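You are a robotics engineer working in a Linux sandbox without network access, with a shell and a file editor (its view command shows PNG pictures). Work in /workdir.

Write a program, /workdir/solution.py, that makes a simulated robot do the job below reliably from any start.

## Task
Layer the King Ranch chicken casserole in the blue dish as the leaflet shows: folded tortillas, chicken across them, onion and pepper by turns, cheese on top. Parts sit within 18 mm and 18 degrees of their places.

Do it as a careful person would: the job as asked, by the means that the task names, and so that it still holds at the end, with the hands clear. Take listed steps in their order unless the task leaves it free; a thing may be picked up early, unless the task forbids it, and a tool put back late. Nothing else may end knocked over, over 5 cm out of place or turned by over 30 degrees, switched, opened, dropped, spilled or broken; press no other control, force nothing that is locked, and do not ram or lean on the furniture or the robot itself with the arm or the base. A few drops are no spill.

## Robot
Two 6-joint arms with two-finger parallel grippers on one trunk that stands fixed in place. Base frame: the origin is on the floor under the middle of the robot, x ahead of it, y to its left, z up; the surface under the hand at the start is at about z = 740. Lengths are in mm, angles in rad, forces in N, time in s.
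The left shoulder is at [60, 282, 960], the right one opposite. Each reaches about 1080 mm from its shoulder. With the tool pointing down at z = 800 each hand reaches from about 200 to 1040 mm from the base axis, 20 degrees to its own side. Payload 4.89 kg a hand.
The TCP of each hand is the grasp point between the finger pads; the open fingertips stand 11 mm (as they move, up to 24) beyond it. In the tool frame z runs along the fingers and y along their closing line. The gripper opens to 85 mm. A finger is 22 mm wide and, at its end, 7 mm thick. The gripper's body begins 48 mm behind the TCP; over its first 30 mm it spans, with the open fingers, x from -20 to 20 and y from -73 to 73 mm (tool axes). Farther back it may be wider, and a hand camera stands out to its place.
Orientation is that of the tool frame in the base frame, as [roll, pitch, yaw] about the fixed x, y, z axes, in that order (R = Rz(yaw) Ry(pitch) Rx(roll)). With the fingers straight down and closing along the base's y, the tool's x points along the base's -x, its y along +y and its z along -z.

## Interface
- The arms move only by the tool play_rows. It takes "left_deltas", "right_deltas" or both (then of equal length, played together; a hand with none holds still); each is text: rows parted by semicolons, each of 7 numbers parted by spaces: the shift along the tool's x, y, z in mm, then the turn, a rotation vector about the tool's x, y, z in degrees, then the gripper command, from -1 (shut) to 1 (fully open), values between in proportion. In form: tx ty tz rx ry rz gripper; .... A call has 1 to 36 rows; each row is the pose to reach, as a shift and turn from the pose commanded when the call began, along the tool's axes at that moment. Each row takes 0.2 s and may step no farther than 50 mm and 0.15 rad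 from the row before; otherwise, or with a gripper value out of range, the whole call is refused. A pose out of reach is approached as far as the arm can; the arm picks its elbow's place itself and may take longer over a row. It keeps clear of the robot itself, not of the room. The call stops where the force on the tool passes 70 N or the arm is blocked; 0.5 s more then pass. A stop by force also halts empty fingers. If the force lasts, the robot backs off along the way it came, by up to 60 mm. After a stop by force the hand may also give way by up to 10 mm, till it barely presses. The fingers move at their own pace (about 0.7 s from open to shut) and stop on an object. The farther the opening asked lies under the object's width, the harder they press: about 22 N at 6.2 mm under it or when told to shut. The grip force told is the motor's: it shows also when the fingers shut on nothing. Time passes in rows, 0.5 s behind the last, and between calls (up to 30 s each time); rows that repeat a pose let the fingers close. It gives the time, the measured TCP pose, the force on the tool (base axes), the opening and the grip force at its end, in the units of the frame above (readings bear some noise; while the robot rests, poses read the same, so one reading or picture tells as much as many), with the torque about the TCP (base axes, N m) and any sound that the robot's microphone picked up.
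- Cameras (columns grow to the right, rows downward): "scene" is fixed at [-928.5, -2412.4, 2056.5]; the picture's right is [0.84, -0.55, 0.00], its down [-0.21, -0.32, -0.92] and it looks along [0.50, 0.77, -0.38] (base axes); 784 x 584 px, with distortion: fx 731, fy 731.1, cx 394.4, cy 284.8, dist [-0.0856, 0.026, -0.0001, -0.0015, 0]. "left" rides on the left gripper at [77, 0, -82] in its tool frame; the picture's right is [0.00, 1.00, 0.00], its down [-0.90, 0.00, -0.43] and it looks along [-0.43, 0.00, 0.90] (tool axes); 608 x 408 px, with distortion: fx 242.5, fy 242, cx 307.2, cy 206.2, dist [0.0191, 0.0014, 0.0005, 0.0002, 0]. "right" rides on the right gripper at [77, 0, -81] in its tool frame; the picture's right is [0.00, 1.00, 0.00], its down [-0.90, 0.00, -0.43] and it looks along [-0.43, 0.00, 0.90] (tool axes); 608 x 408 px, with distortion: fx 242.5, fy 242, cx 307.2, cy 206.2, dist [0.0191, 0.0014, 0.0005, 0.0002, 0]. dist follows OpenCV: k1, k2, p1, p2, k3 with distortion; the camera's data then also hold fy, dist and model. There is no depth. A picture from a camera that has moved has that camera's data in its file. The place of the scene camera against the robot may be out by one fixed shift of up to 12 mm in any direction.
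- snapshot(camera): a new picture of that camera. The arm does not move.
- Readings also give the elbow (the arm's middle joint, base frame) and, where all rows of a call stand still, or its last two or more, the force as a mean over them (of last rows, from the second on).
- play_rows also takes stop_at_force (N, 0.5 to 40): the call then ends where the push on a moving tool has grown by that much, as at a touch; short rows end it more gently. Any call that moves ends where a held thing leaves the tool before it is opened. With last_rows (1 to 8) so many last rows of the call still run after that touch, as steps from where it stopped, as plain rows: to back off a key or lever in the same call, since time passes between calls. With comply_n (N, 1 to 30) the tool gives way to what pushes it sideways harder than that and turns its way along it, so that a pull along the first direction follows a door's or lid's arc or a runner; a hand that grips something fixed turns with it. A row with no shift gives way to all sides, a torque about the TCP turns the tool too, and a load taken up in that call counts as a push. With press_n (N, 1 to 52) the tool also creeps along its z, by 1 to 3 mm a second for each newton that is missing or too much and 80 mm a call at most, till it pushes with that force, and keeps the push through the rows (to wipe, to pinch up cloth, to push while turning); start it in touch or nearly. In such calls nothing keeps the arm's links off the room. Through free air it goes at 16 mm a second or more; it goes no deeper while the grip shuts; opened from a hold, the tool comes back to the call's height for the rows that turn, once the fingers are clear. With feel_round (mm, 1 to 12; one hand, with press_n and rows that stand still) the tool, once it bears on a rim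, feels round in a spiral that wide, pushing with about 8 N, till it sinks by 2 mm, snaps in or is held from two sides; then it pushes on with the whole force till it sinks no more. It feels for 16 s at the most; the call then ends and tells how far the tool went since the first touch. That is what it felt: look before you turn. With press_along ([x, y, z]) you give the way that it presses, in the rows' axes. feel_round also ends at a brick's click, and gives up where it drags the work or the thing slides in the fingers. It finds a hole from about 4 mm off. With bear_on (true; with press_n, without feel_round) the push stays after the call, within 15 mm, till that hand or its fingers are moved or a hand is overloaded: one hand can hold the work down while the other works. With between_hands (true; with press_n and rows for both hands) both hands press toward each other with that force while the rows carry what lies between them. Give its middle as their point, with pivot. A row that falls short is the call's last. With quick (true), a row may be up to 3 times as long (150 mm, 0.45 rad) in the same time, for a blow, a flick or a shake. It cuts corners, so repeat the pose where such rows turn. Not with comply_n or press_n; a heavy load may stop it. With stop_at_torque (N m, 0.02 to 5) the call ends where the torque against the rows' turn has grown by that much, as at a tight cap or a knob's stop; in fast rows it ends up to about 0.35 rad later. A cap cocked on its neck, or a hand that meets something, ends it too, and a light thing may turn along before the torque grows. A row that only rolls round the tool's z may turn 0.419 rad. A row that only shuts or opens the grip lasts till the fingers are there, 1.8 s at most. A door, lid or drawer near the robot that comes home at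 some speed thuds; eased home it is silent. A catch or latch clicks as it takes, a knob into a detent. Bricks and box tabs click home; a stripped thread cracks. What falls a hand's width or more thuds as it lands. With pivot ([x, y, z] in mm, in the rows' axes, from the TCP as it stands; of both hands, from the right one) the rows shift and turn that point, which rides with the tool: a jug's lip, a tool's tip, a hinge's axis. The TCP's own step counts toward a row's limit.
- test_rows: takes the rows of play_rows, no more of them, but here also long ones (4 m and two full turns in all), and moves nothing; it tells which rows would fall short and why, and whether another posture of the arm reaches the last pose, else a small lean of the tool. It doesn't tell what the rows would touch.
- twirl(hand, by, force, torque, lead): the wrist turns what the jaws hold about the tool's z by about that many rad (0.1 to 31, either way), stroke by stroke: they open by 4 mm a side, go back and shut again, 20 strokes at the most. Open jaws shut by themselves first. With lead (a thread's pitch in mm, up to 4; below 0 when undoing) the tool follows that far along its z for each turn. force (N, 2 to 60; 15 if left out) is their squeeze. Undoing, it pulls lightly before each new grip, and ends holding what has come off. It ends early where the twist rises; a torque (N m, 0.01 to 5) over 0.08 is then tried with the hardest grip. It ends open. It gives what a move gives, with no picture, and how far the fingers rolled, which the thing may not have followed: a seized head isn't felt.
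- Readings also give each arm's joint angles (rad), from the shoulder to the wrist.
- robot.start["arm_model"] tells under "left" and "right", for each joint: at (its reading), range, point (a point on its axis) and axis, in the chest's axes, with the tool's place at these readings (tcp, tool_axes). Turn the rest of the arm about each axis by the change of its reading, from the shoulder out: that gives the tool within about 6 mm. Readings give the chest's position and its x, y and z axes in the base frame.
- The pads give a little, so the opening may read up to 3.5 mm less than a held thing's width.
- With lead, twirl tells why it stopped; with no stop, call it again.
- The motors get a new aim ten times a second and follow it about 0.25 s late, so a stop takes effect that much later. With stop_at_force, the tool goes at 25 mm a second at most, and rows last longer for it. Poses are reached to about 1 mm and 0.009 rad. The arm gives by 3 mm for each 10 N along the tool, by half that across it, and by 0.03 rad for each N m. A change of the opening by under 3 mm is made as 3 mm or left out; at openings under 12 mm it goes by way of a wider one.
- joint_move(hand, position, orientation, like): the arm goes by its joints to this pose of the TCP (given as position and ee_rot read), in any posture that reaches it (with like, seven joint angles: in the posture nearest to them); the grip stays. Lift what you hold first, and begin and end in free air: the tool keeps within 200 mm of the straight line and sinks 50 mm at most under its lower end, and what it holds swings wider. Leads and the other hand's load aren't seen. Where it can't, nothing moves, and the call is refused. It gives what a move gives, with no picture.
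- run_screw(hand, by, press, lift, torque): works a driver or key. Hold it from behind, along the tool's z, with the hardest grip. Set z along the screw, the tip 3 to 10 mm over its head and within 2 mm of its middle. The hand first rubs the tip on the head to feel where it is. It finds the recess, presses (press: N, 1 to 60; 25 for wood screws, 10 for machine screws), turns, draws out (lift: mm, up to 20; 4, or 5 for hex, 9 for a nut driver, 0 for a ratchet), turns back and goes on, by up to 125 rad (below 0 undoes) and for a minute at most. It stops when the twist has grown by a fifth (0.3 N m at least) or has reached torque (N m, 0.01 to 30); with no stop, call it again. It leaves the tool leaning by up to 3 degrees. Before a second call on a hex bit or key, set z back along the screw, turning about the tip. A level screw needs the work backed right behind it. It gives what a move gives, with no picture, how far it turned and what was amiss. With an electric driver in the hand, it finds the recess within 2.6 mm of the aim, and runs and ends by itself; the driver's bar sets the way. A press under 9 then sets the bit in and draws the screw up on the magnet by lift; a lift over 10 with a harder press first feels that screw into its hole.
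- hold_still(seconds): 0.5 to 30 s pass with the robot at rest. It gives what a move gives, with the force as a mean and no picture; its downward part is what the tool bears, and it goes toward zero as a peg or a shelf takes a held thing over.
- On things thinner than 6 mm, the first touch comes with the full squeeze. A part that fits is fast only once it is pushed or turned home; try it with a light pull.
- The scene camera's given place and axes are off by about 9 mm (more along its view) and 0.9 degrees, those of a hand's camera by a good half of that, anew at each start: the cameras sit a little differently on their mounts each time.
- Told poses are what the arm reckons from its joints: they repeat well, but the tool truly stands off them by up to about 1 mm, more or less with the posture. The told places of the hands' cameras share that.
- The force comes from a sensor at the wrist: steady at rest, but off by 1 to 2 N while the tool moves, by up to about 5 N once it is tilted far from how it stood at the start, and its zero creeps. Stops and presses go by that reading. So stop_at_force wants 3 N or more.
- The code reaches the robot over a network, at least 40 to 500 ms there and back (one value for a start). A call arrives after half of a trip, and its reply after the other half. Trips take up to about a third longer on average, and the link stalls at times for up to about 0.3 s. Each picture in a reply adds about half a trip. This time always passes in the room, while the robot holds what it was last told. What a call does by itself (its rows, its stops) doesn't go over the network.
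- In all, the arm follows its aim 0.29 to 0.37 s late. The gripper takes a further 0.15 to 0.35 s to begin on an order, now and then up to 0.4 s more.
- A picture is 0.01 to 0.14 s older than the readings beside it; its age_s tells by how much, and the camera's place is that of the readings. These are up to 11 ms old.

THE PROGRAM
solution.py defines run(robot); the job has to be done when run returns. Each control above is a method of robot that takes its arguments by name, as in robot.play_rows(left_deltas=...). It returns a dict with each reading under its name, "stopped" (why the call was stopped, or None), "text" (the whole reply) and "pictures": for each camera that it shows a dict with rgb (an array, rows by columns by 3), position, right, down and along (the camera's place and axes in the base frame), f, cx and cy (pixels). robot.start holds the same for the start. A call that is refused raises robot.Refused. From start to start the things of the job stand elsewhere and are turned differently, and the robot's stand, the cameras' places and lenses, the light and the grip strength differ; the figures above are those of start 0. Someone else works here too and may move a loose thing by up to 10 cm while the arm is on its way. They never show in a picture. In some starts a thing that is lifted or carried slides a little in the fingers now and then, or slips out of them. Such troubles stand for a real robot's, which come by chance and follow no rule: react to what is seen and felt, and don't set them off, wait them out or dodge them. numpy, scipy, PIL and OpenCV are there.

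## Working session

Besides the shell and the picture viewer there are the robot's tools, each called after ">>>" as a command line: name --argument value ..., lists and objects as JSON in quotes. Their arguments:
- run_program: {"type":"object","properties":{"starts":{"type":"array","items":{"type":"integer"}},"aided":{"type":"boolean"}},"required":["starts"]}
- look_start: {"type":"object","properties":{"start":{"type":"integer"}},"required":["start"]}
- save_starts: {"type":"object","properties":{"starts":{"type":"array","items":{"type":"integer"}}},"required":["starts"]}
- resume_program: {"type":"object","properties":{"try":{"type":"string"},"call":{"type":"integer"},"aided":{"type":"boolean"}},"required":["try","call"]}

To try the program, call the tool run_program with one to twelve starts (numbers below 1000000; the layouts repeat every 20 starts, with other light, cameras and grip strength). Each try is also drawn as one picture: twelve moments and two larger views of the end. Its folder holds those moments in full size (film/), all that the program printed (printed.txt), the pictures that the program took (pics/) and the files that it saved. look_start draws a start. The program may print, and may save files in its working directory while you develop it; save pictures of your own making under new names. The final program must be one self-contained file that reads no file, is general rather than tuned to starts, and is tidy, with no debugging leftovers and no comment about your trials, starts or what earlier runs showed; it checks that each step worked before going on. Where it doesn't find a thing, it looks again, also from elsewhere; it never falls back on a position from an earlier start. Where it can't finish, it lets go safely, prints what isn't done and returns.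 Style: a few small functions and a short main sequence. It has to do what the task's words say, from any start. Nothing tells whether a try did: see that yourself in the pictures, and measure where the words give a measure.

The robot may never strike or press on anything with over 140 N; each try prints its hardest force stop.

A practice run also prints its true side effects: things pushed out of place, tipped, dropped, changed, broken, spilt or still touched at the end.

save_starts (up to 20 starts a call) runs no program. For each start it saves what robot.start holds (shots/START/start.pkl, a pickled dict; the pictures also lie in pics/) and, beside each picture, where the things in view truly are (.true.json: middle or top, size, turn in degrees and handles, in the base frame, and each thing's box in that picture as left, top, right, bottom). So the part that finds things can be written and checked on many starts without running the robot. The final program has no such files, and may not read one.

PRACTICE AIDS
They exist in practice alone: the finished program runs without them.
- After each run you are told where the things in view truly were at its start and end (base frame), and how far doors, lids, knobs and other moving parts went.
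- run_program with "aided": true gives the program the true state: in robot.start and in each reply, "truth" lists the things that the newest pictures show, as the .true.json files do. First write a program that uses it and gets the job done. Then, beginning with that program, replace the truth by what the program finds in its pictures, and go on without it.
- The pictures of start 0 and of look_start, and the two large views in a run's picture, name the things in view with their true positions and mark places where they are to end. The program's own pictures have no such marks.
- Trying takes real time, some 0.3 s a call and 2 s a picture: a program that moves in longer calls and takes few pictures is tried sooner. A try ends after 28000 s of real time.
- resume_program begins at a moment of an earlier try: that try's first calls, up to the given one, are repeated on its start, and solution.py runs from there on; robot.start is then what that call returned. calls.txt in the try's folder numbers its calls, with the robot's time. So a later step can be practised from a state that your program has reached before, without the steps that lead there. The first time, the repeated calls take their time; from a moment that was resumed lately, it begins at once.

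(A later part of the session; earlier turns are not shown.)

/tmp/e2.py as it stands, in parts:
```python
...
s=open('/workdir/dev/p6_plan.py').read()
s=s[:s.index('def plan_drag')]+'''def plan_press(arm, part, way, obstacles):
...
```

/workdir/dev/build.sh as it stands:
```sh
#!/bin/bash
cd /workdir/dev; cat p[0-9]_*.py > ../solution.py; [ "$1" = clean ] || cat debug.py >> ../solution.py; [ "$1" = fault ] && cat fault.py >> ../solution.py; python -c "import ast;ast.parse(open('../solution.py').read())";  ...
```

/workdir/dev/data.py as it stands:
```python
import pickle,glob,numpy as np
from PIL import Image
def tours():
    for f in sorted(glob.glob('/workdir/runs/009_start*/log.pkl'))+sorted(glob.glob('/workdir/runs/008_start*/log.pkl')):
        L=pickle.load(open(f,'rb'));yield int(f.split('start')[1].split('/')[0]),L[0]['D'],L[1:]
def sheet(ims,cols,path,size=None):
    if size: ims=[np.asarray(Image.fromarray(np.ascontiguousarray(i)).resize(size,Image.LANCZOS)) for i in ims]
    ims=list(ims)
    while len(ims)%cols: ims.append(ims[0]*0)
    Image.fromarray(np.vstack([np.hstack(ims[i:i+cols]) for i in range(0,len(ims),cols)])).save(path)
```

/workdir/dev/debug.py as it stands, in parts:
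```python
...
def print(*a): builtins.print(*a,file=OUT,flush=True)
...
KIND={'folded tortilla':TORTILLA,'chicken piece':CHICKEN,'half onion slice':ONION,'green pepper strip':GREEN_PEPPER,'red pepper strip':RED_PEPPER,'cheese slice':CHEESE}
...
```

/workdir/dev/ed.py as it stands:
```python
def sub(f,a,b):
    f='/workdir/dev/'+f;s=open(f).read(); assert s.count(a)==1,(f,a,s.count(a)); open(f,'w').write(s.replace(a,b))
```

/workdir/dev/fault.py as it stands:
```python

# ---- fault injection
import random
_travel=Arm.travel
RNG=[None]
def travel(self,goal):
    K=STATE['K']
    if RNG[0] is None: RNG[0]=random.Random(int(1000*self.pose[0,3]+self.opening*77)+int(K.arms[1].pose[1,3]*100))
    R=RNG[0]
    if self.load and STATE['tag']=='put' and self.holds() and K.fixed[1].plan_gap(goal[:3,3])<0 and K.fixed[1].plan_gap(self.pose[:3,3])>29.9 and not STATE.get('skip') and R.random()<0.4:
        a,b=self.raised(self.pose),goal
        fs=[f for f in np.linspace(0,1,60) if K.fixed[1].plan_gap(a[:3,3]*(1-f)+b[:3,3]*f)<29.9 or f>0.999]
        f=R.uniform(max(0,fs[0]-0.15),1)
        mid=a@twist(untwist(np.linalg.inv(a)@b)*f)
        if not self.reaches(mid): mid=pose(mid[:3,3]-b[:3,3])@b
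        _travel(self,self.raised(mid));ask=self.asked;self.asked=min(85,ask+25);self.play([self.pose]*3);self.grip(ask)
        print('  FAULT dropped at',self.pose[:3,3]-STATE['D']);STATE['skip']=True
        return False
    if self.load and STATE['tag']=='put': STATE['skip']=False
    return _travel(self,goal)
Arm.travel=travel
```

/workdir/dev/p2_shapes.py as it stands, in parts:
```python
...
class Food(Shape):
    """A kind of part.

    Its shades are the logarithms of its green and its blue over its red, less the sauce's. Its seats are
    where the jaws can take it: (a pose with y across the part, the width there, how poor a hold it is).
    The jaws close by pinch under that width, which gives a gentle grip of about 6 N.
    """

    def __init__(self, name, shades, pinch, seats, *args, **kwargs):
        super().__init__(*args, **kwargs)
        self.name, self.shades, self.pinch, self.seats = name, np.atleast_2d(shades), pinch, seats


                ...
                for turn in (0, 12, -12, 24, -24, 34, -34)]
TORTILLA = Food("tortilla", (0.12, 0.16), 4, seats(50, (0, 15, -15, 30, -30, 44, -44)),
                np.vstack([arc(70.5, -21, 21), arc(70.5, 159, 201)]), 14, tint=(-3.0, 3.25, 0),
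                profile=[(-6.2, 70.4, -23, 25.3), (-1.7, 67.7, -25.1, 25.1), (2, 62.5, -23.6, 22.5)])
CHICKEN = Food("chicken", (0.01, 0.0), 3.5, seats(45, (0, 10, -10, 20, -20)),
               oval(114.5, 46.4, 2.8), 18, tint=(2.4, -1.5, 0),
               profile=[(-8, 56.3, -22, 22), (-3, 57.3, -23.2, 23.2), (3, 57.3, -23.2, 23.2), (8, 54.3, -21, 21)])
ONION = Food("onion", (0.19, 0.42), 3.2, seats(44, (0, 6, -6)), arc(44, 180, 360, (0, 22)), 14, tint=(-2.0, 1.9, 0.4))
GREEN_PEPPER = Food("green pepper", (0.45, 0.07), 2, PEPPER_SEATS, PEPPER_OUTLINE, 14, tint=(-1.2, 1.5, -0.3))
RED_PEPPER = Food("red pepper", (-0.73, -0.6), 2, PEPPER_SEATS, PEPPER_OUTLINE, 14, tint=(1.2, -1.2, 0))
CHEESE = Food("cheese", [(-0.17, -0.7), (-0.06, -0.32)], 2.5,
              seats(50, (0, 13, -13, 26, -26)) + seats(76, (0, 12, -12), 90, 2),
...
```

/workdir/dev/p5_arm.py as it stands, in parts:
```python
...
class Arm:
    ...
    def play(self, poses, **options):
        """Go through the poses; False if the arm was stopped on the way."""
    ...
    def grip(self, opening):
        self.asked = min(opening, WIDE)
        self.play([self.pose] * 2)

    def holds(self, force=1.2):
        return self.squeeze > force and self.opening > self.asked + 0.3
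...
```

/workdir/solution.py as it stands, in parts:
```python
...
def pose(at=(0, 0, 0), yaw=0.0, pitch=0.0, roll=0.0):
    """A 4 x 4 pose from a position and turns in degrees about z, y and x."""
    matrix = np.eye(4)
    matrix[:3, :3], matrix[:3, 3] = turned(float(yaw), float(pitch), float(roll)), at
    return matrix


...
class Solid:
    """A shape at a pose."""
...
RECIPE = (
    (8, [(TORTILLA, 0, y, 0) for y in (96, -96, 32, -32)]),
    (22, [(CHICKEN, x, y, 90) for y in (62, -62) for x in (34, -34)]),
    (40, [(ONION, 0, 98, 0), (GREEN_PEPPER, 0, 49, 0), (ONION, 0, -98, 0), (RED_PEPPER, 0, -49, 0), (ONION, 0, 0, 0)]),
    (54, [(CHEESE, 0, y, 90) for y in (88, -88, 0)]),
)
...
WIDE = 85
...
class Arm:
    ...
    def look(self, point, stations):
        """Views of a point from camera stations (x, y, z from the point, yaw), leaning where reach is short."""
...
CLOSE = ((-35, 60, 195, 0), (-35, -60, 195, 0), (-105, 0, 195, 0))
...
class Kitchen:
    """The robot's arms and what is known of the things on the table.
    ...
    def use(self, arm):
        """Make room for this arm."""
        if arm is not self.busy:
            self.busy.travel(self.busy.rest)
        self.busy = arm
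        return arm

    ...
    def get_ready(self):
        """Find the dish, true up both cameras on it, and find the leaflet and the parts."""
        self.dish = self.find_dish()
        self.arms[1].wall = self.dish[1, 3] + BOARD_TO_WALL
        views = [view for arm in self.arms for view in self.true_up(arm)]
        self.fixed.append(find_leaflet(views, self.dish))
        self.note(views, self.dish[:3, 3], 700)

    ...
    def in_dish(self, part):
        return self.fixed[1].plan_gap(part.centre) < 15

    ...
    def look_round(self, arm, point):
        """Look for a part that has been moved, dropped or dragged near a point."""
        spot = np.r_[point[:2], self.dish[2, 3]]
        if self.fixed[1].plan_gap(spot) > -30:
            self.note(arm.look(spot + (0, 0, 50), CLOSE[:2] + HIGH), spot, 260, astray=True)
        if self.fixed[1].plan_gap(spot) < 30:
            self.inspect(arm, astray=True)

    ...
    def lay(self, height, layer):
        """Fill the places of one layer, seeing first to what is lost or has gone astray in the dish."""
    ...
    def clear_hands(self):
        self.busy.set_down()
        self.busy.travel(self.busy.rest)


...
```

```bash
cd /workdir/dev; cat p7_work.py; cat debug.py
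```

```text
# ---------------------------------------------------------------- the work

CLOSE = ((-35, 60, 195, 0), (-35, -60, 195, 0), (-105, 0, 195, 0))
HIGH = ((-70, 0, 330, 0),)
SLANT = ((-150, 0, 280, 0),)
ROUND_DISH = ((-50, 0, 310, 0), (-75, -35, 350, 80), (-75, 35, 350, -80))
INTO_DISH = ((-50, 55, 245, 0), (-50, -55, 245, 0))
BOARD_TO_WALL = 630


class Kitchen:
    """The robot's arms and what is known of the things on the table.

    fixed holds the furniture, the leaflet and the finished layers, parts all that is still loose or
    in the layer at hand, places that layer's places, and mishaps the spots where a try went wrong.
    """

    def __init__(self, robot):
        self.arms = Arm(robot, "right"), Arm(robot, "left")
        self.busy, self.searches = self.arms[1], 0
        self.dish, self.fixed, self.parts, self.places, self.mishaps = None, [], [], [], []

    def use(self, arm):
        """Make room for this arm."""
        if arm is not self.busy:
            self.busy.travel(self.busy.rest)
        self.busy = arm
        return arm

    def find_dish(self):
        rim = TABLE + BOARD.height + DISH.height
        for x, y in product((630, 430, 830), (40, -260, 300)):
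            for view in self.use(self.arms[y > 100]).look((x, y, TABLE), ((-85, 0, 420, 0),)):
                for _, guess in scan(view, [DISH], (250, -600, rim), (1100, 700, rim))[:3]:
                    dish, sure = fit(Solid(DISH, guess.pose @ pose((0, 0, -DISH.height / 2))), [view], [],
                                     (30, 30, 10, 1, 1, 10), (20, 14, 9, 6, 4))
                    if sure > 0.5:
                        return pose((*dish.centre[:2], rim - DISH.height), wrap(2 * heading(dish.pose[:3, 0])) / 2)
        raise Stuck("the blue dish was not found")

    def sweep(self, arm, xs, ys):
        """Views from high over the arm's side of the table."""
        return [view for x in xs for y in (ys if x == xs[0] else ys[::-1])
                for view in self.use(arm).look(carry(self.dish, np.array([x, arm.sign * y, 8.0])), HIGH)]

    def true_up(self, arm):
        """Calibrate the arm's camera on the dish, which the first arm thereby places; gives the views taken."""
        views = []
        for stations in (ROUND_DISH, INTO_DISH, HIGH):
            views += self.use(arm).look(self.dish[:3, 3], stations) + self.sweep(arm, (190, -40), (0, 300))
            dish, correction, sure = calibrate(views, self.dish)
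            if sure > 0.7:
                break
        else:
            raise Stuck(f"the {arm.side} camera does not show the dish clearly")
        if not self.fixed:
            self.dish, self.fixed = dish, furniture(dish)
        arm.correction, arm.bias = correction, dish[:3, 3] - self.dish[:3, 3]
        arm.pose[:3, 3] -= arm.bias
        for view in views:
            view.pose = pose(-arm.bias) @ view.told @ correction
        colours = (view.colour(self.fixed[1]) for view in views)
        arm.cast[:] = next((colour for colour in colours if colour is not None), 0)
        return views

    def get_ready(self):
        """Find the dish, true up both cameras on it, and find the leaflet and the parts."""
        self.dish = self.find_dish()
        self.arms[1].wall = self.dish[1, 3] + BOARD_TO_WALL
        views = [view for arm in self.arms for view in self.true_up(arm)]
        self.fixed.append(find_leaflet(views, self.dish))
        self.note(views, self.dish[:3, 3], 700)

    def note(self, views, middle, radius, inside=False, astray=False, favour=0):
        """Bring the parts round a point, inside the dish or outside it, up to date; gives those seen.

        astray also looks for parts that stand on edge or lie on others, on the dish's rim or on its handles.
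        favour lowers the bar for the foods of the layer at hand.
        """
        def box(shapes, near, far, side, floor, hidden=(), roll=0):
            low = np.maximum(middle[:2] - radius, self.dish[:2, 3] - (near, side))
            high = np.minimum(middle[:2] + radius, self.dish[:2, 3] + (far, side))
            return shapes, np.r_[low, floor + SCAN_HEIGHT], high, hidden, roll

        def gone(old):
            missed = old in known and any(Edges(view, old, 3, self.fixed[:4] + found).share > 0.8 for view in views)
            displaced = any(overlap(old, part) or part.gap(old.hull()).min() < -3 for part in found)
            return missed or displaced and (old in known or not self.in_dish(old))

        at_hand = [food for food in FOODS if food in [place.shape for place in self.places]]
        to_come = [food for food in FOODS if food not in [solid.shape for solid in self.fixed]]
        if inside:
            boxes = [box(at_hand, 115, 115, 165, self.places[0].hull()[:, 2].min())]
        else:
            boxes = [box(to_come, 330, 420, 620, self.dish[2, 3], [self.fixed[0], self.fixed[5]])]
        if astray:
            boxes += [box(at_hand, 220, 220, 270, self.dish[2, 3] + height, roll=roll)
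                      for height, roll in ((35, 0), (70, 0), (20, 90), (50, 90))]
        known = [old for old in self.parts
                 if self.in_dish(old) == inside and (inside or np.all(np.abs(old.centre - middle) < radius - 50))]
        likely = known + [place for place in self.places if inside and place not in self.placed()]
        found = [part for part in find(views, boxes, likely, self.fixed, dict.fromkeys(at_hand, favour))
                 if self.in_dish(part) == inside]
        self.parts = [old for old in self.parts if not gone(old)] + found
        return found

    def in_dish(self, part):
        return self.fixed[1].plan_gap(part.centre) < 15

    def placed(self):
        """The filled places of the layer at hand, each with its part."""
        return {place: part for place, part in product(self.places, self.parts)
                if miss(part, place) < TOLERANCE + min(self.tries(part), 3)}

    def obstacles(self, without=None):
        return self.fixed + [part for part in self.parts if part is not without]

    def inspect(self, arm, astray=False, favour=0):
        """See how the layer at hand lies in the dish; where a part is missing, look again from more sides."""
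        middle, count = self.dish[:3, 3], len(self.parts)
        views = self.use(arm).look(middle, INTO_DISH + astray * (SLANT + HIGH))
        self.note(views, middle, 280, inside=True, astray=astray, favour=favour)
        if astray:
            self.note(views, middle, 280, astray=True, favour=favour)
        elif len(self.parts) < count:
            self.inspect(arm, astray=True)

    def look_round(self, arm, point):
        """Look for a part that has been moved, dropped or dragged near a point."""
        spot = np.r_[point[:2], self.dish[2, 3]]
        if self.fixed[1].plan_gap(spot) > -30:
            self.note(arm.look(spot + (0, 0, 50), CLOSE[:2] + HIGH), spot, 260, astray=True)
        if self.fixed[1].plan_gap(spot) < 30:
            self.inspect(arm, astray=True)

    def search(self):
        """Look over the dish and the whole table afresh, from other places and with a more open mind each time."""
        favour = 0.05 * min(self.searches, 2)
        self.inspect(self.busy, astray=True, favour=favour)
        xs, ys = ((200, -100), (40, 330)) if self.searches % 2 else ((260, 60, -160), (140, 430))
        for arm in sorted(self.arms, key=lambda arm: arm is not self.busy):
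            self.note(self.sweep(arm, xs, ys), self.dish[:3, 3], 700, favour=favour + 0.05)
        self.searches += 1

    def examine(self, arm, part):
        """The part as it is seen from close by; None if it is no longer there."""
        views = self.use(arm).look(part.centre, CLOSE)
        found = [new for new in self.note(views, part.centre, 190, self.in_dish(part)) if new.shape is part.shape
                 and np.linalg.norm(new.centre - part.centre) < 35 and new not in self.placed().values()]
        if not found:
            self.mishaps.append(part.centre)
            self.look_round(arm, part.centre)
        return found[0] if found else None

    def tries(self, part):
        return sum(np.linalg.norm(part.centre - spot) < 20 for spot in self.mishaps)

    def arms_for(self, part):
        """The arms that may work on a part, that of its own side first."""
        side = part.centre[1] - self.dish[1, 3]
        return [arm for arm in self.arms[::-1 if side > 0 else 1] if arm.sign * side > -150]

    def plan(self, parts, place):
        """The best (part, arm, grasp) for a place; failing that, one by which to lay a part down better.

        What stands on edge, or lies astray in the dish and may hide another part, goes to the board first.
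        """
        pairs = [(part, arm) for part in parts for arm in self.arms_for(part)]
        for goals in (turns(place), ()):
            best, least = None, np.inf
            for part, arm in pairs:
                extra = 3 * (arm is not self.busy) + 8 * self.tries(part)
                aims = goals
                if goals and (standing(part) or self.in_dish(part)):
                    aims = self.spare_places(part, place)[:16]
                grasp = plan_grasp(arm, part, self.obstacles(part), aims, min(BUDGET, least - extra))
                if grasp:
                    best, least = (part, arm, grasp), grasp.cost + extra
            if best:
                return best
        return None

    def drag(self, part, place):
        """Draw a part home or into the open, with the shut fingers lightly on it; False if there is no way to."""
        for arm in self.arms_for(part):
            tool, way = plan_drag(arm, part, place, self.obstacles(part))
            if tool is not None:
                self.use(arm).asked = 0
                if arm.travel(pose((0, 0, 25)) @ tool):
                    arm.ease(pose((0, 0, -8)) @ tool, step=1)
                    arm.play([arm.pose] * 4 + line(arm.pose, pose(way) @ arm.pose, 3),
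                             press_n=4, press_along=list(-arm.pose[2, :3]))
                    arm.travel(arm.raised(arm.pose))
                self.mishaps.append(part.centre)
                part.pose = pose(way) @ part.pose
                self.look_round(arm, part.centre)
                return True
        return False

    def pick(self, arm, part, grasp):
        """Take the part, if it is still where it was, and lift it; False if that did not work."""
        above, leeway = grasp.tool @ pose((0, 0, -40)), self.tries(part)
        self.use(arm).asked = grasp.opening
        if not arm.travel(above):
            return False
        seen, sure = fit(part, [arm.snapshot()], self.fixed[:1], (10, 10, 1, 1, 1, 10))
        if sure < 0.65 - 0.2 * leeway or miss(seen, part) > 5 + 3 * leeway:
            return False
        if arm.ease(grasp.tool @ pose((0, 0, 1.5 * min(leeway, 3)))) < 4.5 + 2.5 * leeway:
            arm.grip(grasp.width - part.shape.pinch)
            if not arm.holds(3):
                arm.grip(arm.asked - 3)
        if not arm.holds():
            arm.let_go(grasp.opening)
            return False
        self.parts.remove(part)
        arm.load = Solid(part.shape, np.linalg.inv(arm.pose) @ grasp.tool @ grasp.held.pose)
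        arm.play(line(arm.pose, pose((0, 0, 25)) @ arm.pose, 9))
        return True

    def spare_places(self, part, place):
        """Free places on the board, the best first, each with the part turned as for its place or any other way."""
        height = (BOARD.height + part.shape.height) / 2
        spots = carry(self.fixed[4].pose, np.array(list(product(range(-130, 140, 10), range(-340, 350, 10), [height]))))
        things = np.vstack([solid.hull() for solid in self.obstacles() if solid.shape is not BOARD])
        room = cKDTree(things[:, :2]).query(spots[:, :2])[0] * (self.fixed[1].plan_gap(spots) > 0)
        worth = np.minimum(room, part.shape.extent[0] + 35) - 0.05 * np.linalg.norm(spots - part.centre, axis=1)
        return [pose(spot, heading(place.pose[:3, 0]) + turn) for spot in spots[np.argsort(-worth)[:60:12]]
                for turn in (0, 180, 45, -45, 90, -90, 135, -135)]

    def put(self, arm, width, goal):
        """Lay the load at the goal, allowing for a slide in the fingers; the part as laid, or None."""
        for _ in range(2):
            release = plan_release(arm, arm.load, width, goal, self.obstacles())
            if not (release and arm.travel(arm.raised(release.tool)) and arm.holds()):
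                return None
            before, arm.load = arm.load, find_load(arm.snapshot(), arm.pose, arm.load)
            if arm.load is before:
                break
        else:
            return None
        if arm.ease(release.tool) > 10 or not arm.holds():
            return None
        arm.let_go(round(width) + LET_GO)
        return Solid(release.part.shape, pose((*(release.part.centre - goal[:3, 3])[:2], 0)) @ goal)

    def deliver(self, arm, part, grasp, place):
        """Lay the load at its place, else on the board for a new grasp, and see where it has ended."""
        goals = [] if grasp.goal is None else [grasp.goal]
        for goal in goals + self.spare_places(part, place):
            if not arm.holds():
                break
            laid = self.put(arm, grasp.width, goal)
            if laid:
                self.parts.append(laid)
                self.inspect(arm, astray=not self.in_dish(laid))
                return
        arm.set_down()
        self.look_round(arm, arm.pose[:3, 3])

    def bring(self, place, spare):
        """One try at bringing one of the spare parts to its place."""
        part = min(spare, key=self.tries)
        part, arm, _ = self.plan(spare, place) or (part, self.arms_for(part)[0], None)
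        part = self.examine(arm, part)
        if not part:
            return
        _, arm, grasp = self.plan([part], place) or (None, None, None)
        tries = self.tries(part)
        doubtful = not grasp or tries % 2 == 0 and (tries > 0 or grasp.weak)
        if not (doubtful and self.drag(part, place)) and grasp and self.pick(arm, part, grasp):
            self.deliver(arm, part, grasp, place)
        self.mishaps.append(part.centre)

    def lay(self, height, layer):
        """Fill the places of one layer, seeing first to what is lost or has gone astray in the dish."""
        self.places = [Solid(shape, self.dish @ pose((x, y, height + shape.height / 2), yaw))
                       for shape, x, y, yaw in layer]
        for _ in range(len(layer) + 14):
            placed = self.placed()
            empty = [place for place in self.places if place not in placed]
            loose = [part for part in self.parts if part not in placed.values()]
            if not empty:
                self.fixed, self.parts, self.searches = self.fixed + list(placed.values()), loose, 0
                return
            wanted = [part for part in loose if part.shape in [place.shape for place in empty]]
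            strays = [part for part in wanted if self.in_dish(part) and self.tries(part) < 5]
            if strays:
                empty.sort(key=lambda place: (place.shape is not strays[0].shape, min(miss(strays[0], place), NEARLY)))
            place = empty[0]
            spare = strays[:1] or [part for part in wanted if part.shape is place.shape]
            if spare and (len(wanted) >= len(empty) or self.searches >= 2):
                self.bring(place, spare)
            else:
                self.search()
        raise Stuck(f"no {place.shape.name} could be brought to its place")

    def clear_hands(self):
        self.busy.set_down()
        self.busy.travel(self.busy.rest)


def run(robot):
    kitchen, layers = Kitchen(robot), list(RECIPE)
    try:
        kitchen.get_ready()
        while layers:
            kitchen.lay(*layers[0])
            layers.pop(0)
    except (Stuck, robot.Refused) as trouble:
        left = dict.fromkeys(shape.name for _, layer in layers for shape, *_ in layer)
        print(f"Not finished: {trouble}. Still to be laid: {', '.join(left)}.")
    kitchen.clear_hands()


# ---- development harness
import pickle, time, traceback, io
from PIL import Image
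import builtins
OUT=open('log.txt','w')
def print(*a): builtins.print(*a,file=OUT,flush=True)
LOG=[];STATE={'tag':'','truth':None,'t':0}
np.set_printoptions(precision=1,suppress=True,linewidth=200)
KIND={'folded tortilla':TORTILLA,'chicken piece':CHICKEN,'half onion slice':ONION,'green pepper strip':GREEN_PEPPER,'red pepper strip':RED_PEPPER,'cheese slice':CHEESE}
def P(so): return None if so is None else '%s@%s y%.0f t%.0f'%(so.shape.name,so.centre-STATE.get('D',0),heading(so.pose[:3,0]),tilt(so.pose))
def ser(parts): return [(p.shape.name,p.pose.copy()) for p in parts]
class Proxy:
    def __init__(s,r): s.r=r;s.start=r.start;s.Refused=r.Refused;s.n=0
    def play_rows(s,**k):
        o=s.r.play_rows(**k);s.n+=1;STATE['t']=o['time_s'];STATE['n']=s.n
        side='left' if 'left_deltas' in k else 'right'
        if o['stopped']: print('   STOP',s.n,STATE['tag'],o['stopped'][:70],o[side+'_position'],o[side+'_wrist_force'],o[side+'_gripper_width'],o[side+'_gripper_force'])
        return o
    def snapshot(s,**k):
        o=s.r.snapshot(**k);s.n+=1;STATE['truth']=o.get('truth');return o
def wrapm(cls,name,after):
    f=getattr(cls,name)
    def g(self,*a,**k):
        old=STATE['tag']
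        if cls is Kitchen: STATE['tag']=name
        t0=time.process_time()
        try: r=f(self,*a,**k)
        finally: STATE['tag']=old
        STATE['cpu']=time.process_time()-t0
        after(self,r,*a,**k);return r
    setattr(cls,name,g)
def snap(arm,v):
    if arm.load and STATE['truth']:
        so=Solid(arm.load.shape,arm.pose@arm.load.pose);T=[t for t in STATE['truth'] if KIND.get(t['name']) is so.shape]
        if T:
            t=min(T,key=lambda t:np.linalg.norm(so.centre-t['centre']));e=(t['centre']-so.centre)@arm.pose[:3,:3]
            print('   inhand err',e,'yaw %.0f'%wrap(2*(t['yaw']+(0 if so.shape in(CHICKEN,CHEESE) else 90)-heading(so.pose[:3,0]))).__mul__(.5),'tilt',t['tilt'],'%.0f'%tilt(so.pose),'SLID' if np.linalg.norm(e)>4 else '')
    K=STATE['K'];pic=dict(v.picture)
    LOG.append(dict(tag=STATE['tag'],n=STATE.get('n'),side=arm.side,pic=pic,T=arm.pose.copy(),w=arm.opening,corr=arm.correction,cast=arm.cast.copy(),bias=arm.bias,truth=STATE['truth'],dish=K.dish,
        load=arm.load and ser([arm.load])[0],parts=ser(K.parts),done=ser(K.fixed[6:]),leaflet=K.fixed[5].pose if len(K.fixed)>5 else None))
def terr(so):
    T=[t for t in STATE['truth'] or [] if KIND.get(t['name']) is so.shape]
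    if not T: return ''
    t=min(T,key=lambda t:np.linalg.norm(so.centre-t['centre']));return 'err %s tilt %s'%(so.centre-t['centre'],t['tilt'])
def ready(K,r):
    STATE['D']=K.dish[:3,3]*(1,1,0);print('dish',untwist(K.dish),'bias',K.arms[1].bias,'leaflet',K.fixed[5].centre,'parts',len(K.parts),[sum(p.shape is f for p in K.parts) for f in FOODS],'cpu %.0f'%STATE['cpu'])
wrapm(Arm,'snapshot',snap)
wrapm(Arm,'grip',lambda a,r,w:print('   grip %.1f -> %.1f %.1fN'%(w,a.opening,a.squeeze)))
wrapm(Arm,'ease',lambda a,r,g,**k:r>1.5 and print('   ease short %.1f'%r))
wrapm(Arm,'travel',lambda a,r,g:r or print('   TRAVEL failed',a.side,g[:3,3],a.pose[:3,3]))
wrapm(Kitchen,'get_ready',ready)
wrapm(Kitchen,'plan',lambda K,r,parts,place:print('  plan',len(parts),P(place),'->',r and '%s cost %.1f open %d tilt %.0f held %s %s'%(r[1].side,r[2].cost,r[2].opening,tilt(r[2].tool),r[2].held.centre,'REGRASP' if r[2].goal is None else ''),'cpu %.0f'%STATE['cpu']))
wrapm(Kitchen,'examine',lambda K,r,arm,part:print('#%d t=%.0f examine'%(STATE['n'],STATE['t']),P(r) if r else 'GONE '+P(part),r and '%.2f'%r.sure,r and terr(r)))
wrapm(Kitchen,'pick',lambda K,r,*a:print('  pick',r,'last %.2f %.1f'%getattr(K,'last',(0,0))))
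wrapm(Kitchen,'put',lambda K,r,*a:print('  put',P(r)))
wrapm(Kitchen,'drag',lambda K,r,p,pl:print('  DRAG',r,P(p),'cpu %.0f'%STATE['cpu']))
wrapm(Kitchen,'deliver',lambda K,r,*a:None)
wrapm(Kitchen,'note',lambda K,r,*a,**k:k.get('astray') and print('  ASTRAY',k.get('inside'),[P(p)+' %.2f '%p.sure+terr(p) for p in r if p.shape in [q.shape for q in K.places]],'cpu %.0f'%STATE['cpu']))
_ch=choose
def choose(fitted,e):
    for s,p in fitted: p.sure=s
    return _ch(fitted,e)
_fit=fit
def fit(so,*a):
    r=_fit(so,*a)
    if STATE['tag']=='pick': STATE['K'].last=r[1],miss(r[0],so)
    return r
_fl=find_load
def find_load(v,t,load):
    r=_fl(v,t,load)
    if r is not load: print('   SLIDE seen',r.centre-load.centre)
    return r
wrapm(Kitchen,'search',lambda K,r,*a:print('  SEARCH',[sum(p.shape is f for p in K.parts) for f in FOODS]))
def insp(K,r,*a,**k):
    print('  seen',' | '.join('%s %d %d %d y%.0f t%.0f'%(p.shape.name[:3],*np.rint(p.centre-STATE['D']),heading(p.pose[:3,0]),tilt(p.pose)) for p in K.parts if K.in_dish(p)))
    T=[t for t in STATE['truth'] or [] if t['name'] in KIND and np.all(np.abs(np.array(t['centre'])-STATE['D'])[:2]<(95,145))]
    if T and K.parts:
        T=[t for t in T if KIND[t['name']] in [p.shape for p in K.parts if K.in_dish(p)]]
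        print('  truth',' | '.join('%s %d %d %d y%d t%d'%(t['name'][:3],*np.rint(np.array(t['centre'])-STATE['D']),t['yaw'],t['tilt']) for t in T))
wrapm(Kitchen,'inspect',insp)
wrapm(Kitchen,'__init__',lambda K,r,robot:STATE.update(K=K))
_run=run
def run(robot):
    try: _run(Proxy(robot))
    except Exception: print(traceback.format_exc())
    K=STATE['K']
    try:
        K.use(K.busy).look(K.dish[:3,3],HIGH);K.clear_hands()
        T=[t for t in STATE['truth'] or [] if t['name'] in KIND];bad=[];worst=0
        for h,layer in RECIPE:
            for sh,x,y,yaw in layer:
                pl=K.dish@pose((x,y,h+sh.height/2),yaw);c=[t for t in T if KIND[t['name']] is sh]
                if not c: bad.append(sh.name);continue
                t=min(c,key=lambda t:np.linalg.norm(pl[:3,3]-t['centre']));d=np.linalg.norm(pl[:3,3]-t['centre'])
                a=wrap(t['yaw']+90);a=wrap(2*a)/2 if sh in(CHICKEN,CHEESE) else a
                if max(d,abs(a),t['tilt'])>12: bad.append('%s %.0f %.0f %.0f'%(sh.name,d,a,t['tilt']))
                worst=max(worst,d,abs(a),t['tilt'])
        print('RESULT worst %.0f'%worst,bad)
    except Exception: print(traceback.format_exc())
    print('END t=%.0f cpu=%.0f'%(STATE['t'],time.process_time()))
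    pickle.dump(LOG,open('log.pkl','wb'))
```

```bash
cd /workdir/dev; cat > /tmp/e1.py <<'EOF'
import sys; sys.path.insert(0,'/workdir/dev')
from ed import sub
sub('p2_shapes.py','Food("tortilla", (0.12, 0.16), 4,','Food("tortilla", (0.12, 0.16), 5.5,')
sub('p2_shapes.py','Food("chicken", (0.01, 0.0), 3.5,','Food("chicken", (0.01, 0.0), 4.6,')
sub('p2_shapes.py','Food("onion", (0.19, 0.42), 3.2,','Food("onion", (0.19, 0.42), 4,')
sub('p2_shapes.py','(-0.06, -0.32)], 2.5,','(-0.06, -0.32)], 3,')
sub('p2_shapes.py','gentle grip of about 6 N','gentle grip of about 10 N')
sub('p5_arm.py','''        self.play([self.pose] * 2)

    def holds''','''        if not self.play([self.pose] * 2):
            self.play([self.pose] * 6)

    def holds''')
EOF
python /tmp/e1.py; ./build.sh; ls ../runs/024_start106/pics | sed -n 1,400p | grep png | tr '\n' ' ' | tail -c 2500; cat ../runs/024_start106/printed.txt
```

```text
1295 ../solution.py
left.png 041_left.png 044_left.png 046_left.png 048_left.png 051_left.png 058_left.png 065_left.png 067_left.png 070_left.png 072_left.png 074_left.png 077_left.png 083_left.png 089_left.png 091_left.png 094_left.png 096_left.png 098_left.png 100_left.png 106_left.png 112_left.png 114_left.png 117_left.png 119_left.png 121_left.png 123_left.png 129_left.png 135_left.png 137_left.png 141_right.png 143_right.png 145_right.png 147_right.png 153_right.png 159_right.png 161_right.png 163_right.png 165_right.png 167_right.png 170_right.png 175_right.png 181_right.png 183_right.png 185_right.png 187_right.png 189_right.png 192_right.png 197_right.png 203_right.png 205_right.png 207_right.png 209_right.png 211_right.png 213_right.png 219_right.png 224_right.png 227_right.png 229_right.png 231_right.png 233_right.png 236_right.png 241_right.png 246_right.png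 249_right.png 252_left.png 254_left.png 256_left.png 258_left.png 264_left.png 269_left.png 271_left.png 275_right.png 277_right.png 279_right.png 281_right.png 286_right.png 292_right.png 294_right.png 297_left.png 299_left.png 301_left.png 303_left.png 309_left.png 314_left.png 316_left.png 319_right.png 321_right.png 323_right.png 326_right.png 331_right.png 336_right.png 338_right.png 340_right.png 342_right.png 345_right.png 347_right.png 352_right.png 357_right.png 359_right.png 361_right.png 364_right.png 366_right.png 368_right.png 373_right.png 378_right.png 380_right.png 382_right.png 384_right.png 387_right.png 389_right.png 395_right.png 397_right.png 399_right.png 401_right.png 403_right.png 405_right.png 407_right.png 410_right.png 412_right.png 414_right.png 416_right.png 418_right.png 420_right.png 422_right.png 424_right.png 426_right.png 428_right.png 430_right.png 432_right.png 434_right.png 437_right.png 439_right.png 441_right.png 443_right.png 445_right.png 447_right.png 449_right.png 452_left.png 454_left.png 457_left.png 459_left.png 461_left.png 463_left.png 465_left.png 467_left.png 469_left.png 471_left.png 473_left.png 475_left.png 477_left.png 479_left.png 483_right.png 485_right.png 487_right.png 489_right.png 491_right.png 493_right.png 495_right.png 497_right.png 499_right.png 501_right.png 503_right.png 506_right.png 508_right.png 510_right.png 513_left.png 515_left.png 517_left.png 519_left.png 521_left.png 523_left.png 525_left.png 527_left.png 529_left.png 531_left.png 534_left.png 536_left.png 538_left.png 540_left.png 543_right.png 545_right.png 547_right.png 549_right.png Not finished: no cheese could be brought to its place. Still to be laid: cheese.
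```

```bash
cd /workdir; cat dev/kit.py; cat dev/lib.py; ls runs/024_start106 runs/024_start106/film
```

```text
import sys,time
from lib import *
from PIL import Image
class R: start={'chest position':[0,0,960],**{s+k:v for s in('left','right') for k,v in (('_position',np.zeros(3)),('_ee_rot',np.zeros(3)),('_gripper_width',85),('_gripper_force',0))}}
def kit(l):
    K=Kitchen(R);K.dish=l['dish'];K.fixed=furniture(K.dish)+[Solid(LEAFLET,l['leaflet'])]+des(l['done']);K.parts=des(l['parts']);K.arms[1].wall=K.dish[1,3]+630
    h,layer=RECIPE[{0:0,4:1,8:2,13:3,16:3}[len(l['done'])]];K.places=[Solid(shape,K.dish@pose((x,y,h+shape.height/2),yaw)) for shape,x,y,yaw in layer];return K
def ready_views(L):
    l=[x for x in L if x['tag']!='get_ready'][0];G=[x for x in L if x['tag']=='get_ready'][1:]
    last={s:[x for x in L if x['side']==s and x['tag']!='get_ready'] for s in('left','right')}
    V=[]
    for x in G:
        if not last[x['side']]: continue
        z=last[x['side']][0];V.append(View(x['pic'],pose(-z['bias'])@x['T'],min(x['w'],85),z['corr'],z['cast'],z['bias']))
    return V,l['dish'],l
import glob,os
for _f in sorted(glob.glob('/workdir/dev/p[0-9]_*.py')): exec(compile(open(_f).read(),_f,'exec'))
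from data import *
def mk(l,corr=(np.eye(4),0)):
    T=l['T'] if 'T' in l else np.vstack([np.c_[l['R'],l['p']],[0,0,0,1]])
    return View(l['pic'],T,l['w'],*corr)
def draw(view,solids,z=1,col=(0,255,0),dim=True):
    im=view.picture['rgb'].astype(np.float32)
    im=np.clip(im*min(2,200/np.percentile(im,97)),0,255).astype(np.uint8)
    if dim: im[view.clear==0]=im[view.clear==0]*0.7+np.array([0,0,60])
    im=cv2.resize(im,None,fx=z,fy=z,interpolation=cv2.INTER_CUBIC)
    for s in solids:
        m,_=view.silhouette(s.shape,s.pose)
        for c in cv2.findContours(m,cv2.RETR_EXTERNAL,cv2.CHAIN_APPROX_NONE)[0]:
            for p in c[::3,0]: cv2.circle(im,(int((p[0]+.5)*z),int((p[1]+.5)*z)),max(0,z-1),col,-1)
    return im[::-1,::-1].copy()
KIND={'folded tortilla':TORTILLA,'chicken piece':CHICKEN,'half onion slice':ONION,'green pepper strip':GREEN_PEPPER,'red pepper strip':RED_PEPPER,'cheese slice':CHEESE}
NAME={v:k for k,v in KIND.items()}
def tsolid(t):
    sh=KIND[t['name']]
    return Solid(sh,pose(t['centre'],t['yaw']+(90 if sh not in(CHICKEN,CHEESE) else 0)))
def alltruth(L):
    seen={}
    for l in L:
        for t in l['truth']:
            if t['name'] in KIND: seen.setdefault((t['name'],tuple(np.round(np.array(t['centre'])/1))),t)
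    return list(seen.values())
np.set_printoptions(precision=1,suppress=True,linewidth=200)
def closeups():
    C=pickle.load(open('/workdir/dev/corr.pkl','rb'))
    for s,D,L in tours():
        F=furniture(pose(D-[0,0,8]));G={}
        for l in L:
            if l['tag'][0]=='close': G.setdefault((l['side'],l['tag'][1],tuple(l['tag'][2])),[]).append(l)
        for (side,name,c),ls in G.items():
            ts=[t for t in ls[0]['truth'] if t['name']==name]
            if not ts: continue
            t=min(ts,key=lambda t:np.linalg.norm(np.subtract(t['centre'],c)))
            if np.linalg.norm(np.subtract(t['centre'],c))>5: continue
            yield s,side,t,[mk(l,C[s,side]) for l in ls],F
def crop(v,solids,centre,r=75,z=3,dim=False):
    im=draw(v,[],z,dim=dim)[::-1,::-1].copy()
    for so in solids:
        m,px=v.silhouette(so.shape,so.pose)
        for c in cv2.findContours(m,cv2.RETR_EXTERNAL,cv2.CHAIN_APPROX_NONE)[0]:
            for p in c[::3,0]: cv2.circle(im,(int((p[0]+.5)*z),int((p[1]+.5)*z)),1,(0,255,255),-1)
    u,w=(v.project(np.array(centre,float))*z).astype(int);R=r*z
    im=np.pad(im,((R,R),(R,R),(0,0)));u=np.clip(u,0,608*z);w=np.clip(w,0,408*z)
    return im[w:w+2*R,u:u+2*R][::-1,::-1].copy()
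def mv(l):
    return View(l['pic'],l['T'],min(l['w'],85),l['corr'],l['cast'],l['bias'])
FN={f.name:f for f in FOODS}
def des(ps): return [Solid(FN[n],p) for n,p in ps]
def runlog(name): return pickle.load(open('/workdir/runs/%s/log.pkl'%name,'rb'))
runs/024_start106:
calls.txt
film
film.png
pics
printed.txt
solution.py

runs/024_start106/film:
00_0s.png
01_42s.png
02_119s.png
03_197s.png
04_283s.png
05_403s.png
06_564s.png
07_795s.png
08_1064s.png
09_1319s.png
10_1542s.png
11_1740s.png
```

```bash
cd /workdir; python - <<'EOF'
from PIL import Image, ImageDraw
ns=[389,395,397,399,401,403,405,407,410,412,414,416]
W=Image.new('RGB',(608*3,408*4))
for i,n in enumerate(ns):
    im=Image.open('runs/024_start106/pics/%03d_right.png'%n).convert('RGB').rotate(180)
    ImageDraw.Draw(im).text((5,5),str(n),fill=(255,0,0))
    W.paste(im,(608*(i%3),408*(i//3)))
W.save('/tmp/m106.png')
EOF
sed -n 385,422p runs/024_start106/calls.txt | cut -c1-150
```

```text
385 902.1 s snapshot
386 904.4 s play_rows
387 904.6 s snapshot
388 906.8 s play_rows
389 907.0 s snapshot
390 909.4 s play_rows
391 909.5 s snapshot
392 926.9 s play_rows
393 927.0 s snapshot
394 930.1 s play_rows
395 930.2 s snapshot
396 932.9 s play_rows
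397 933.1 s snapshot
398 936.2 s play_rows
399 936.4 s snapshot
400 939.9 s play_rows
401 940.0 s snapshot
402 943.1 s play_rows
403 943.3 s snapshot
404 946.9 s play_rows
405 951.3 s play_rows
406 951.5 s snapshot
407 954.5 s play_rows
408 954.7 s snapshot
409 957.4 s play_rows
410 957.5 s snapshot
411 960.6 s play_rows
412 960.8 s snapshot
413 964.3 s play_rows
414 964.5 s snapshot
415 967.5 s play_rows
416 967.7 s snapshot
417 971.2 s play_rows
418 971.4 s snapshot
419 973.6 s play_rows
420 973.8 s snapshot
421 976.1 s play_rows
422 976.2 s snapshot
```

View /tmp/m106.png

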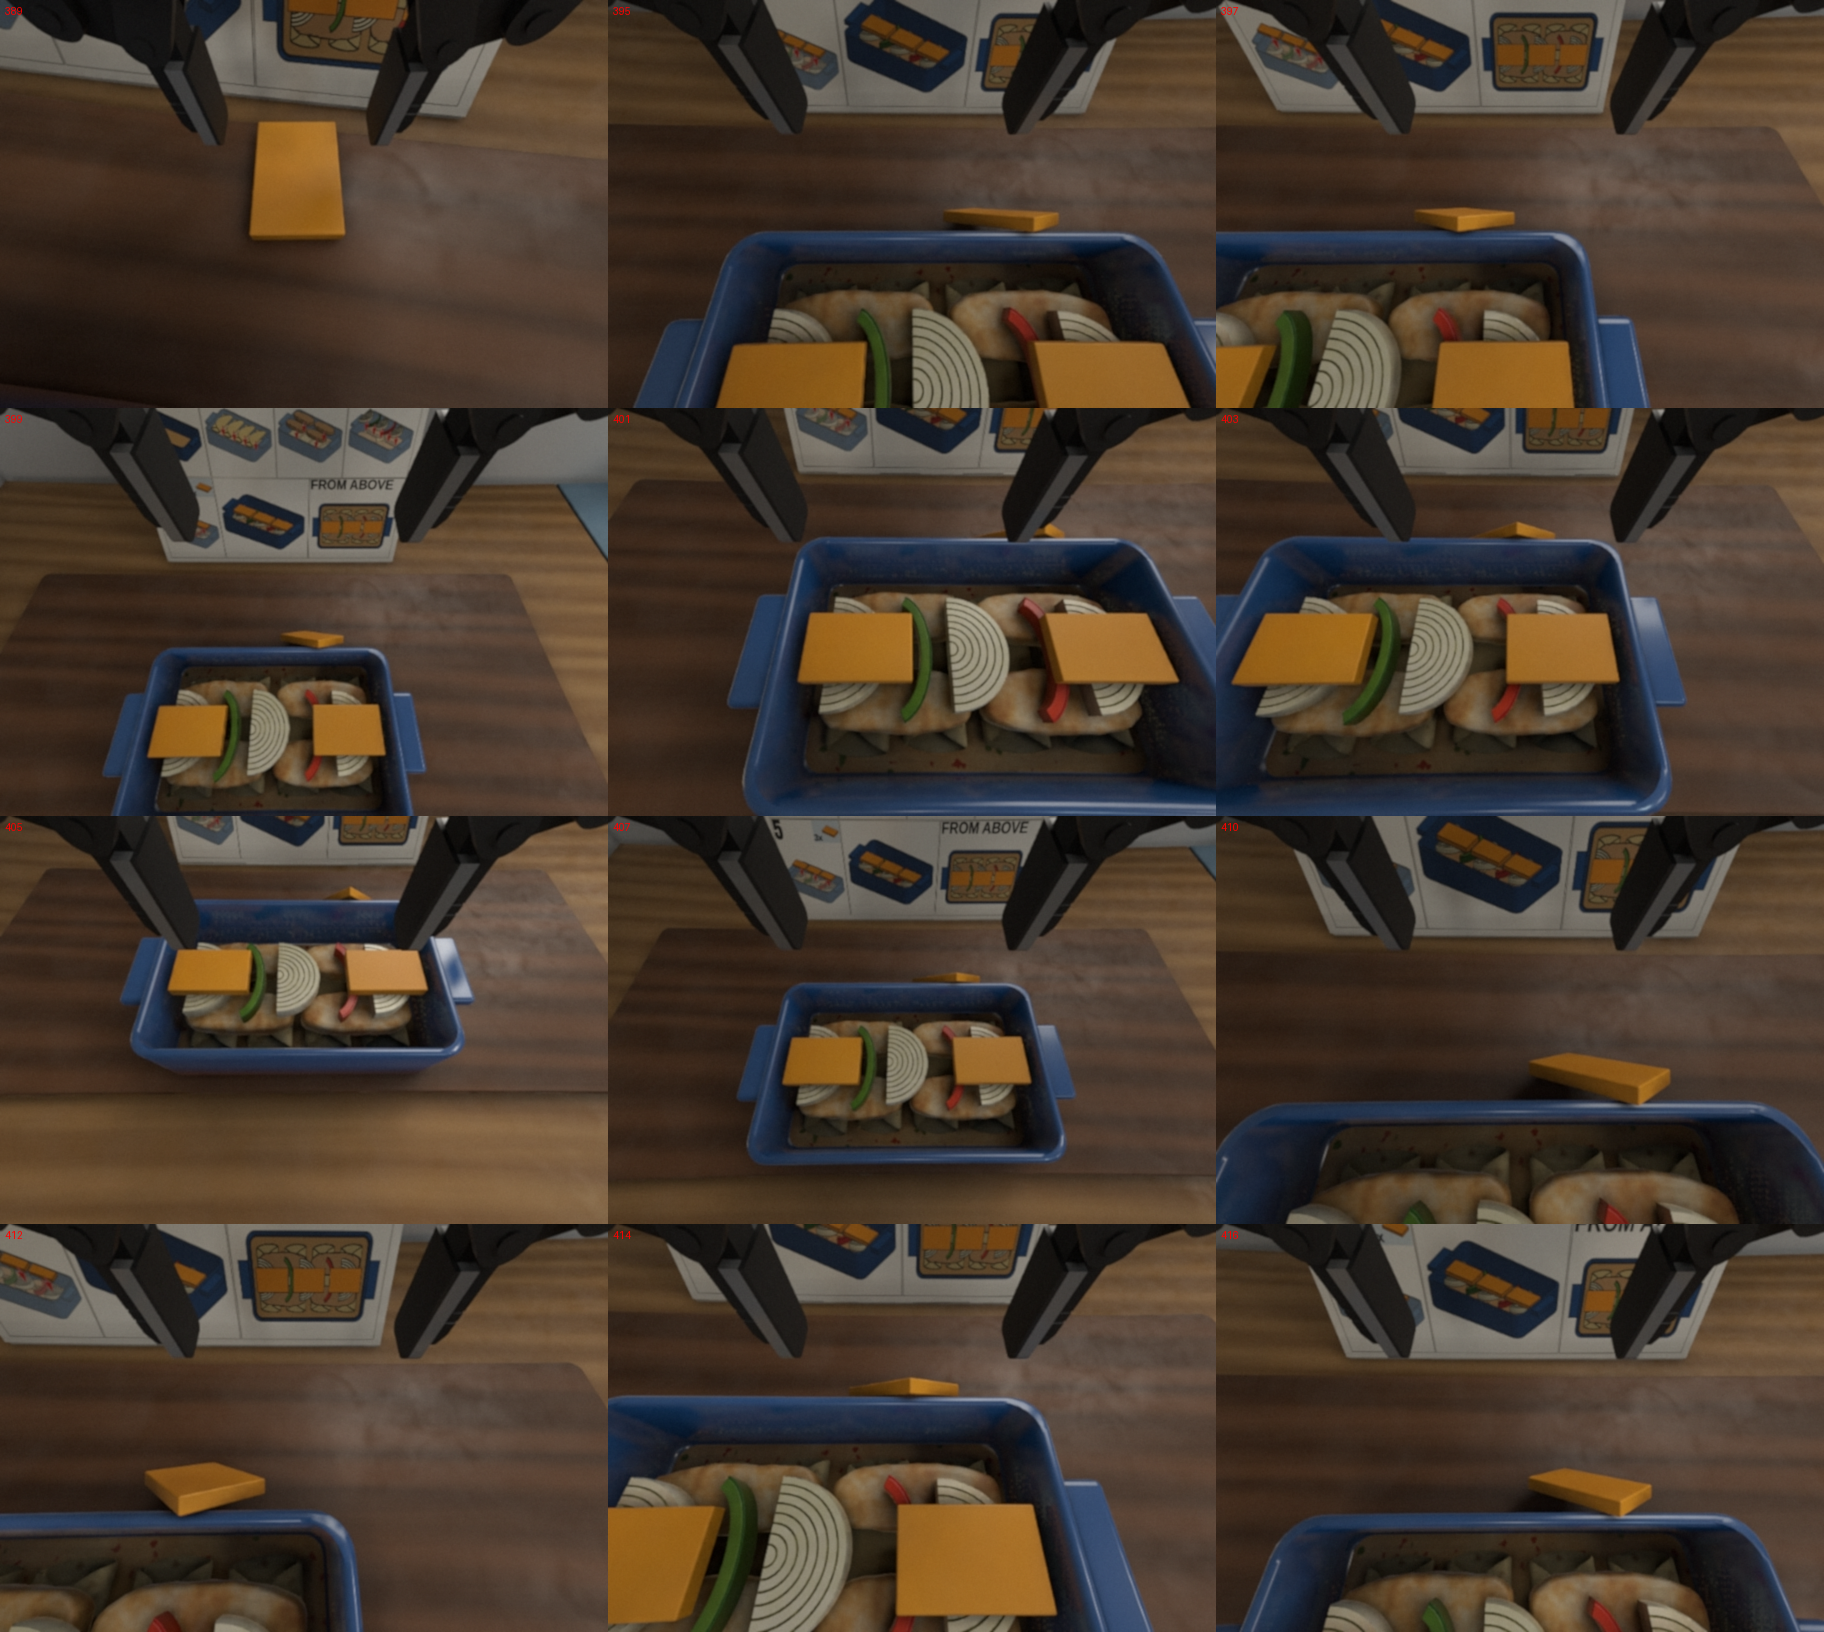

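```bash
cd /workdir/dev; cat > resume.py <<'EOF'


# ---- resume harness: layers before LAYER count as done
def resume_run(robot):
    K=Kitchen(robot)
    for a in K.arms: a.asked=WIDE
    K.busy=min(K.arms,key=lambda a:np.linalg.norm(a.pose[:2,3]-(650,0)))
    K.get_ready()
    K.parts=[p for p in K.parts if not K.in_dish(p)]
    for h,layer in RECIPE[:LAYER]:
        K.fixed+=[Solid(s,K.dish@pose((x,y,h+s.height/2),yaw)) for s,x,y,yaw in layer]
    h,layer=RECIPE[LAYER];K.places=[Solid(s,K.dish@pose((x,y,h+s.height/2),yaw)) for s,x,y,yaw in layer]
    K.parts=[p for p in K.parts if p.shape not in [f.shape for f in K.fixed]]
    K.look_round(K.use(K.arms[0]),K.dish[:3,3]+SPOT)
    print([t for t in STATE['truth'] if t['name'] in KIND and KIND[t['name']] is layer[0][0]])
    if EXTRA: EXTRA(K)
    try:
        for l in RECIPE[LAYER:]: K.lay(*l)
    except Stuck as e: print('Not fin',e)
    K.clear_hands()
_run=resume_run
EXTRA=None
EOF
./build.sh; cat resume.py >> ../solution.py; cat >> ../solution.py <<'EOF'
LAYER=3;SPOT=(80,-60,0)
def EXTRA(K):
    p=K.dish[:3,3]+(115,-60,30)
    K.arms[0].look(p,CLOSE+((30,0,220,0),(0,60,200,90),(0,-60,200,-90)))
    raise Exception('end')
EOF
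```

```text
1295 ../solution.py
```

>>> resume_program --try "024_start106" --call 393 --aided true

```text
start 106: the program ran to its end; ended at 1080 s after 61 calls; force stops 0; side effects: none; picture: runs/031_start106/film.png
truly, at the start (base frame, mm): folded tortilla middle [565.0, 195.0, 761.0], turned -90.0 degrees; folded tortilla middle [485.0, 273.0, 761.0], turned 83.0 degrees; folded tortilla middle [735.0, 195.0, 761.0], turned -90.0 degrees; folded tortilla middle [735.0, 275.0, 761.0], turned -90.0 degrees; chicken piece middle [506.0, -301.0, 763.0], turned 28.0 degrees; chicken piece middle [610.0, -286.0, 763.0], turned -90.0 degrees; chicken piece middle [690.0, -286.0, 763.0], turned -90.0 degrees; chicken piece middle [788.0, -324.0, 763.0], turned 152.0 degrees; half onion slice middle [466.0, -451.0, 758.0], turned 17.0 degrees; half onion slice middle [650.0, -398.0, 761.0], turned -90.0 degrees; half onion slice middle [832.0, -449.0, 758.0], turned -8.0 degrees; green pepper strip middle [482.0, 368.0, 761.0], turned 110.0 degrees; red pepper strip middle [700.0, 368.0, 761.0], turned 101.0 degrees; cheese slice middle [763.0, 98.0, 759.0], turned 139.0 degrees; cheese slice middle [819.0, -31.0, 759.0], turned -96.0 degrees; cheese slice middle [788.0, -124.0, 759.0], turned 8.0 degrees
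truly, at the end (base frame, mm): folded tortilla middle [580.0, -62.0, 769.0], turned -90.0 degrees; folded tortilla middle [577.0, 62.0, 769.0], turned -90.0 degrees; folded tortilla middle [580.0, -124.0, 769.0], turned -89.0 degrees; folded tortilla middle [580.0, 2.0, 769.0], turned -90.0 degrees; chicken piece middle [615.0, 32.0, 785.0], turned 92.0 degrees; chicken piece middle [547.0, 32.0, 785.0], turned -90.0 degrees; chicken piece middle [614.0, -92.0, 785.0], turned -91.0 degrees; chicken piece middle [546.0, -90.0, 785.0], turned 90.0 degrees; half onion slice middle [581.0, -31.0, 801.0], turned -90.0 degrees; half onion slice middle [580.0, -127.0, 801.0], turned -89.0 degrees; half onion slice middle [581.0, 60.0, 801.0], turned -90.0 degrees; green pepper strip middle [578.0, 17.0, 801.0], turned -90.0 degrees; red pepper strip middle [578.0, -81.0, 801.0], turned -91.0 degrees; cheese slice middle [581.0, 58.0, 813.0], turned 90.0 degrees; cheese slice middle [581.0, -118.0, 813.0], turned -90.0 degrees; cheese slice middle [694.0, -80.0, 796.0], turned 63.0 degrees
```

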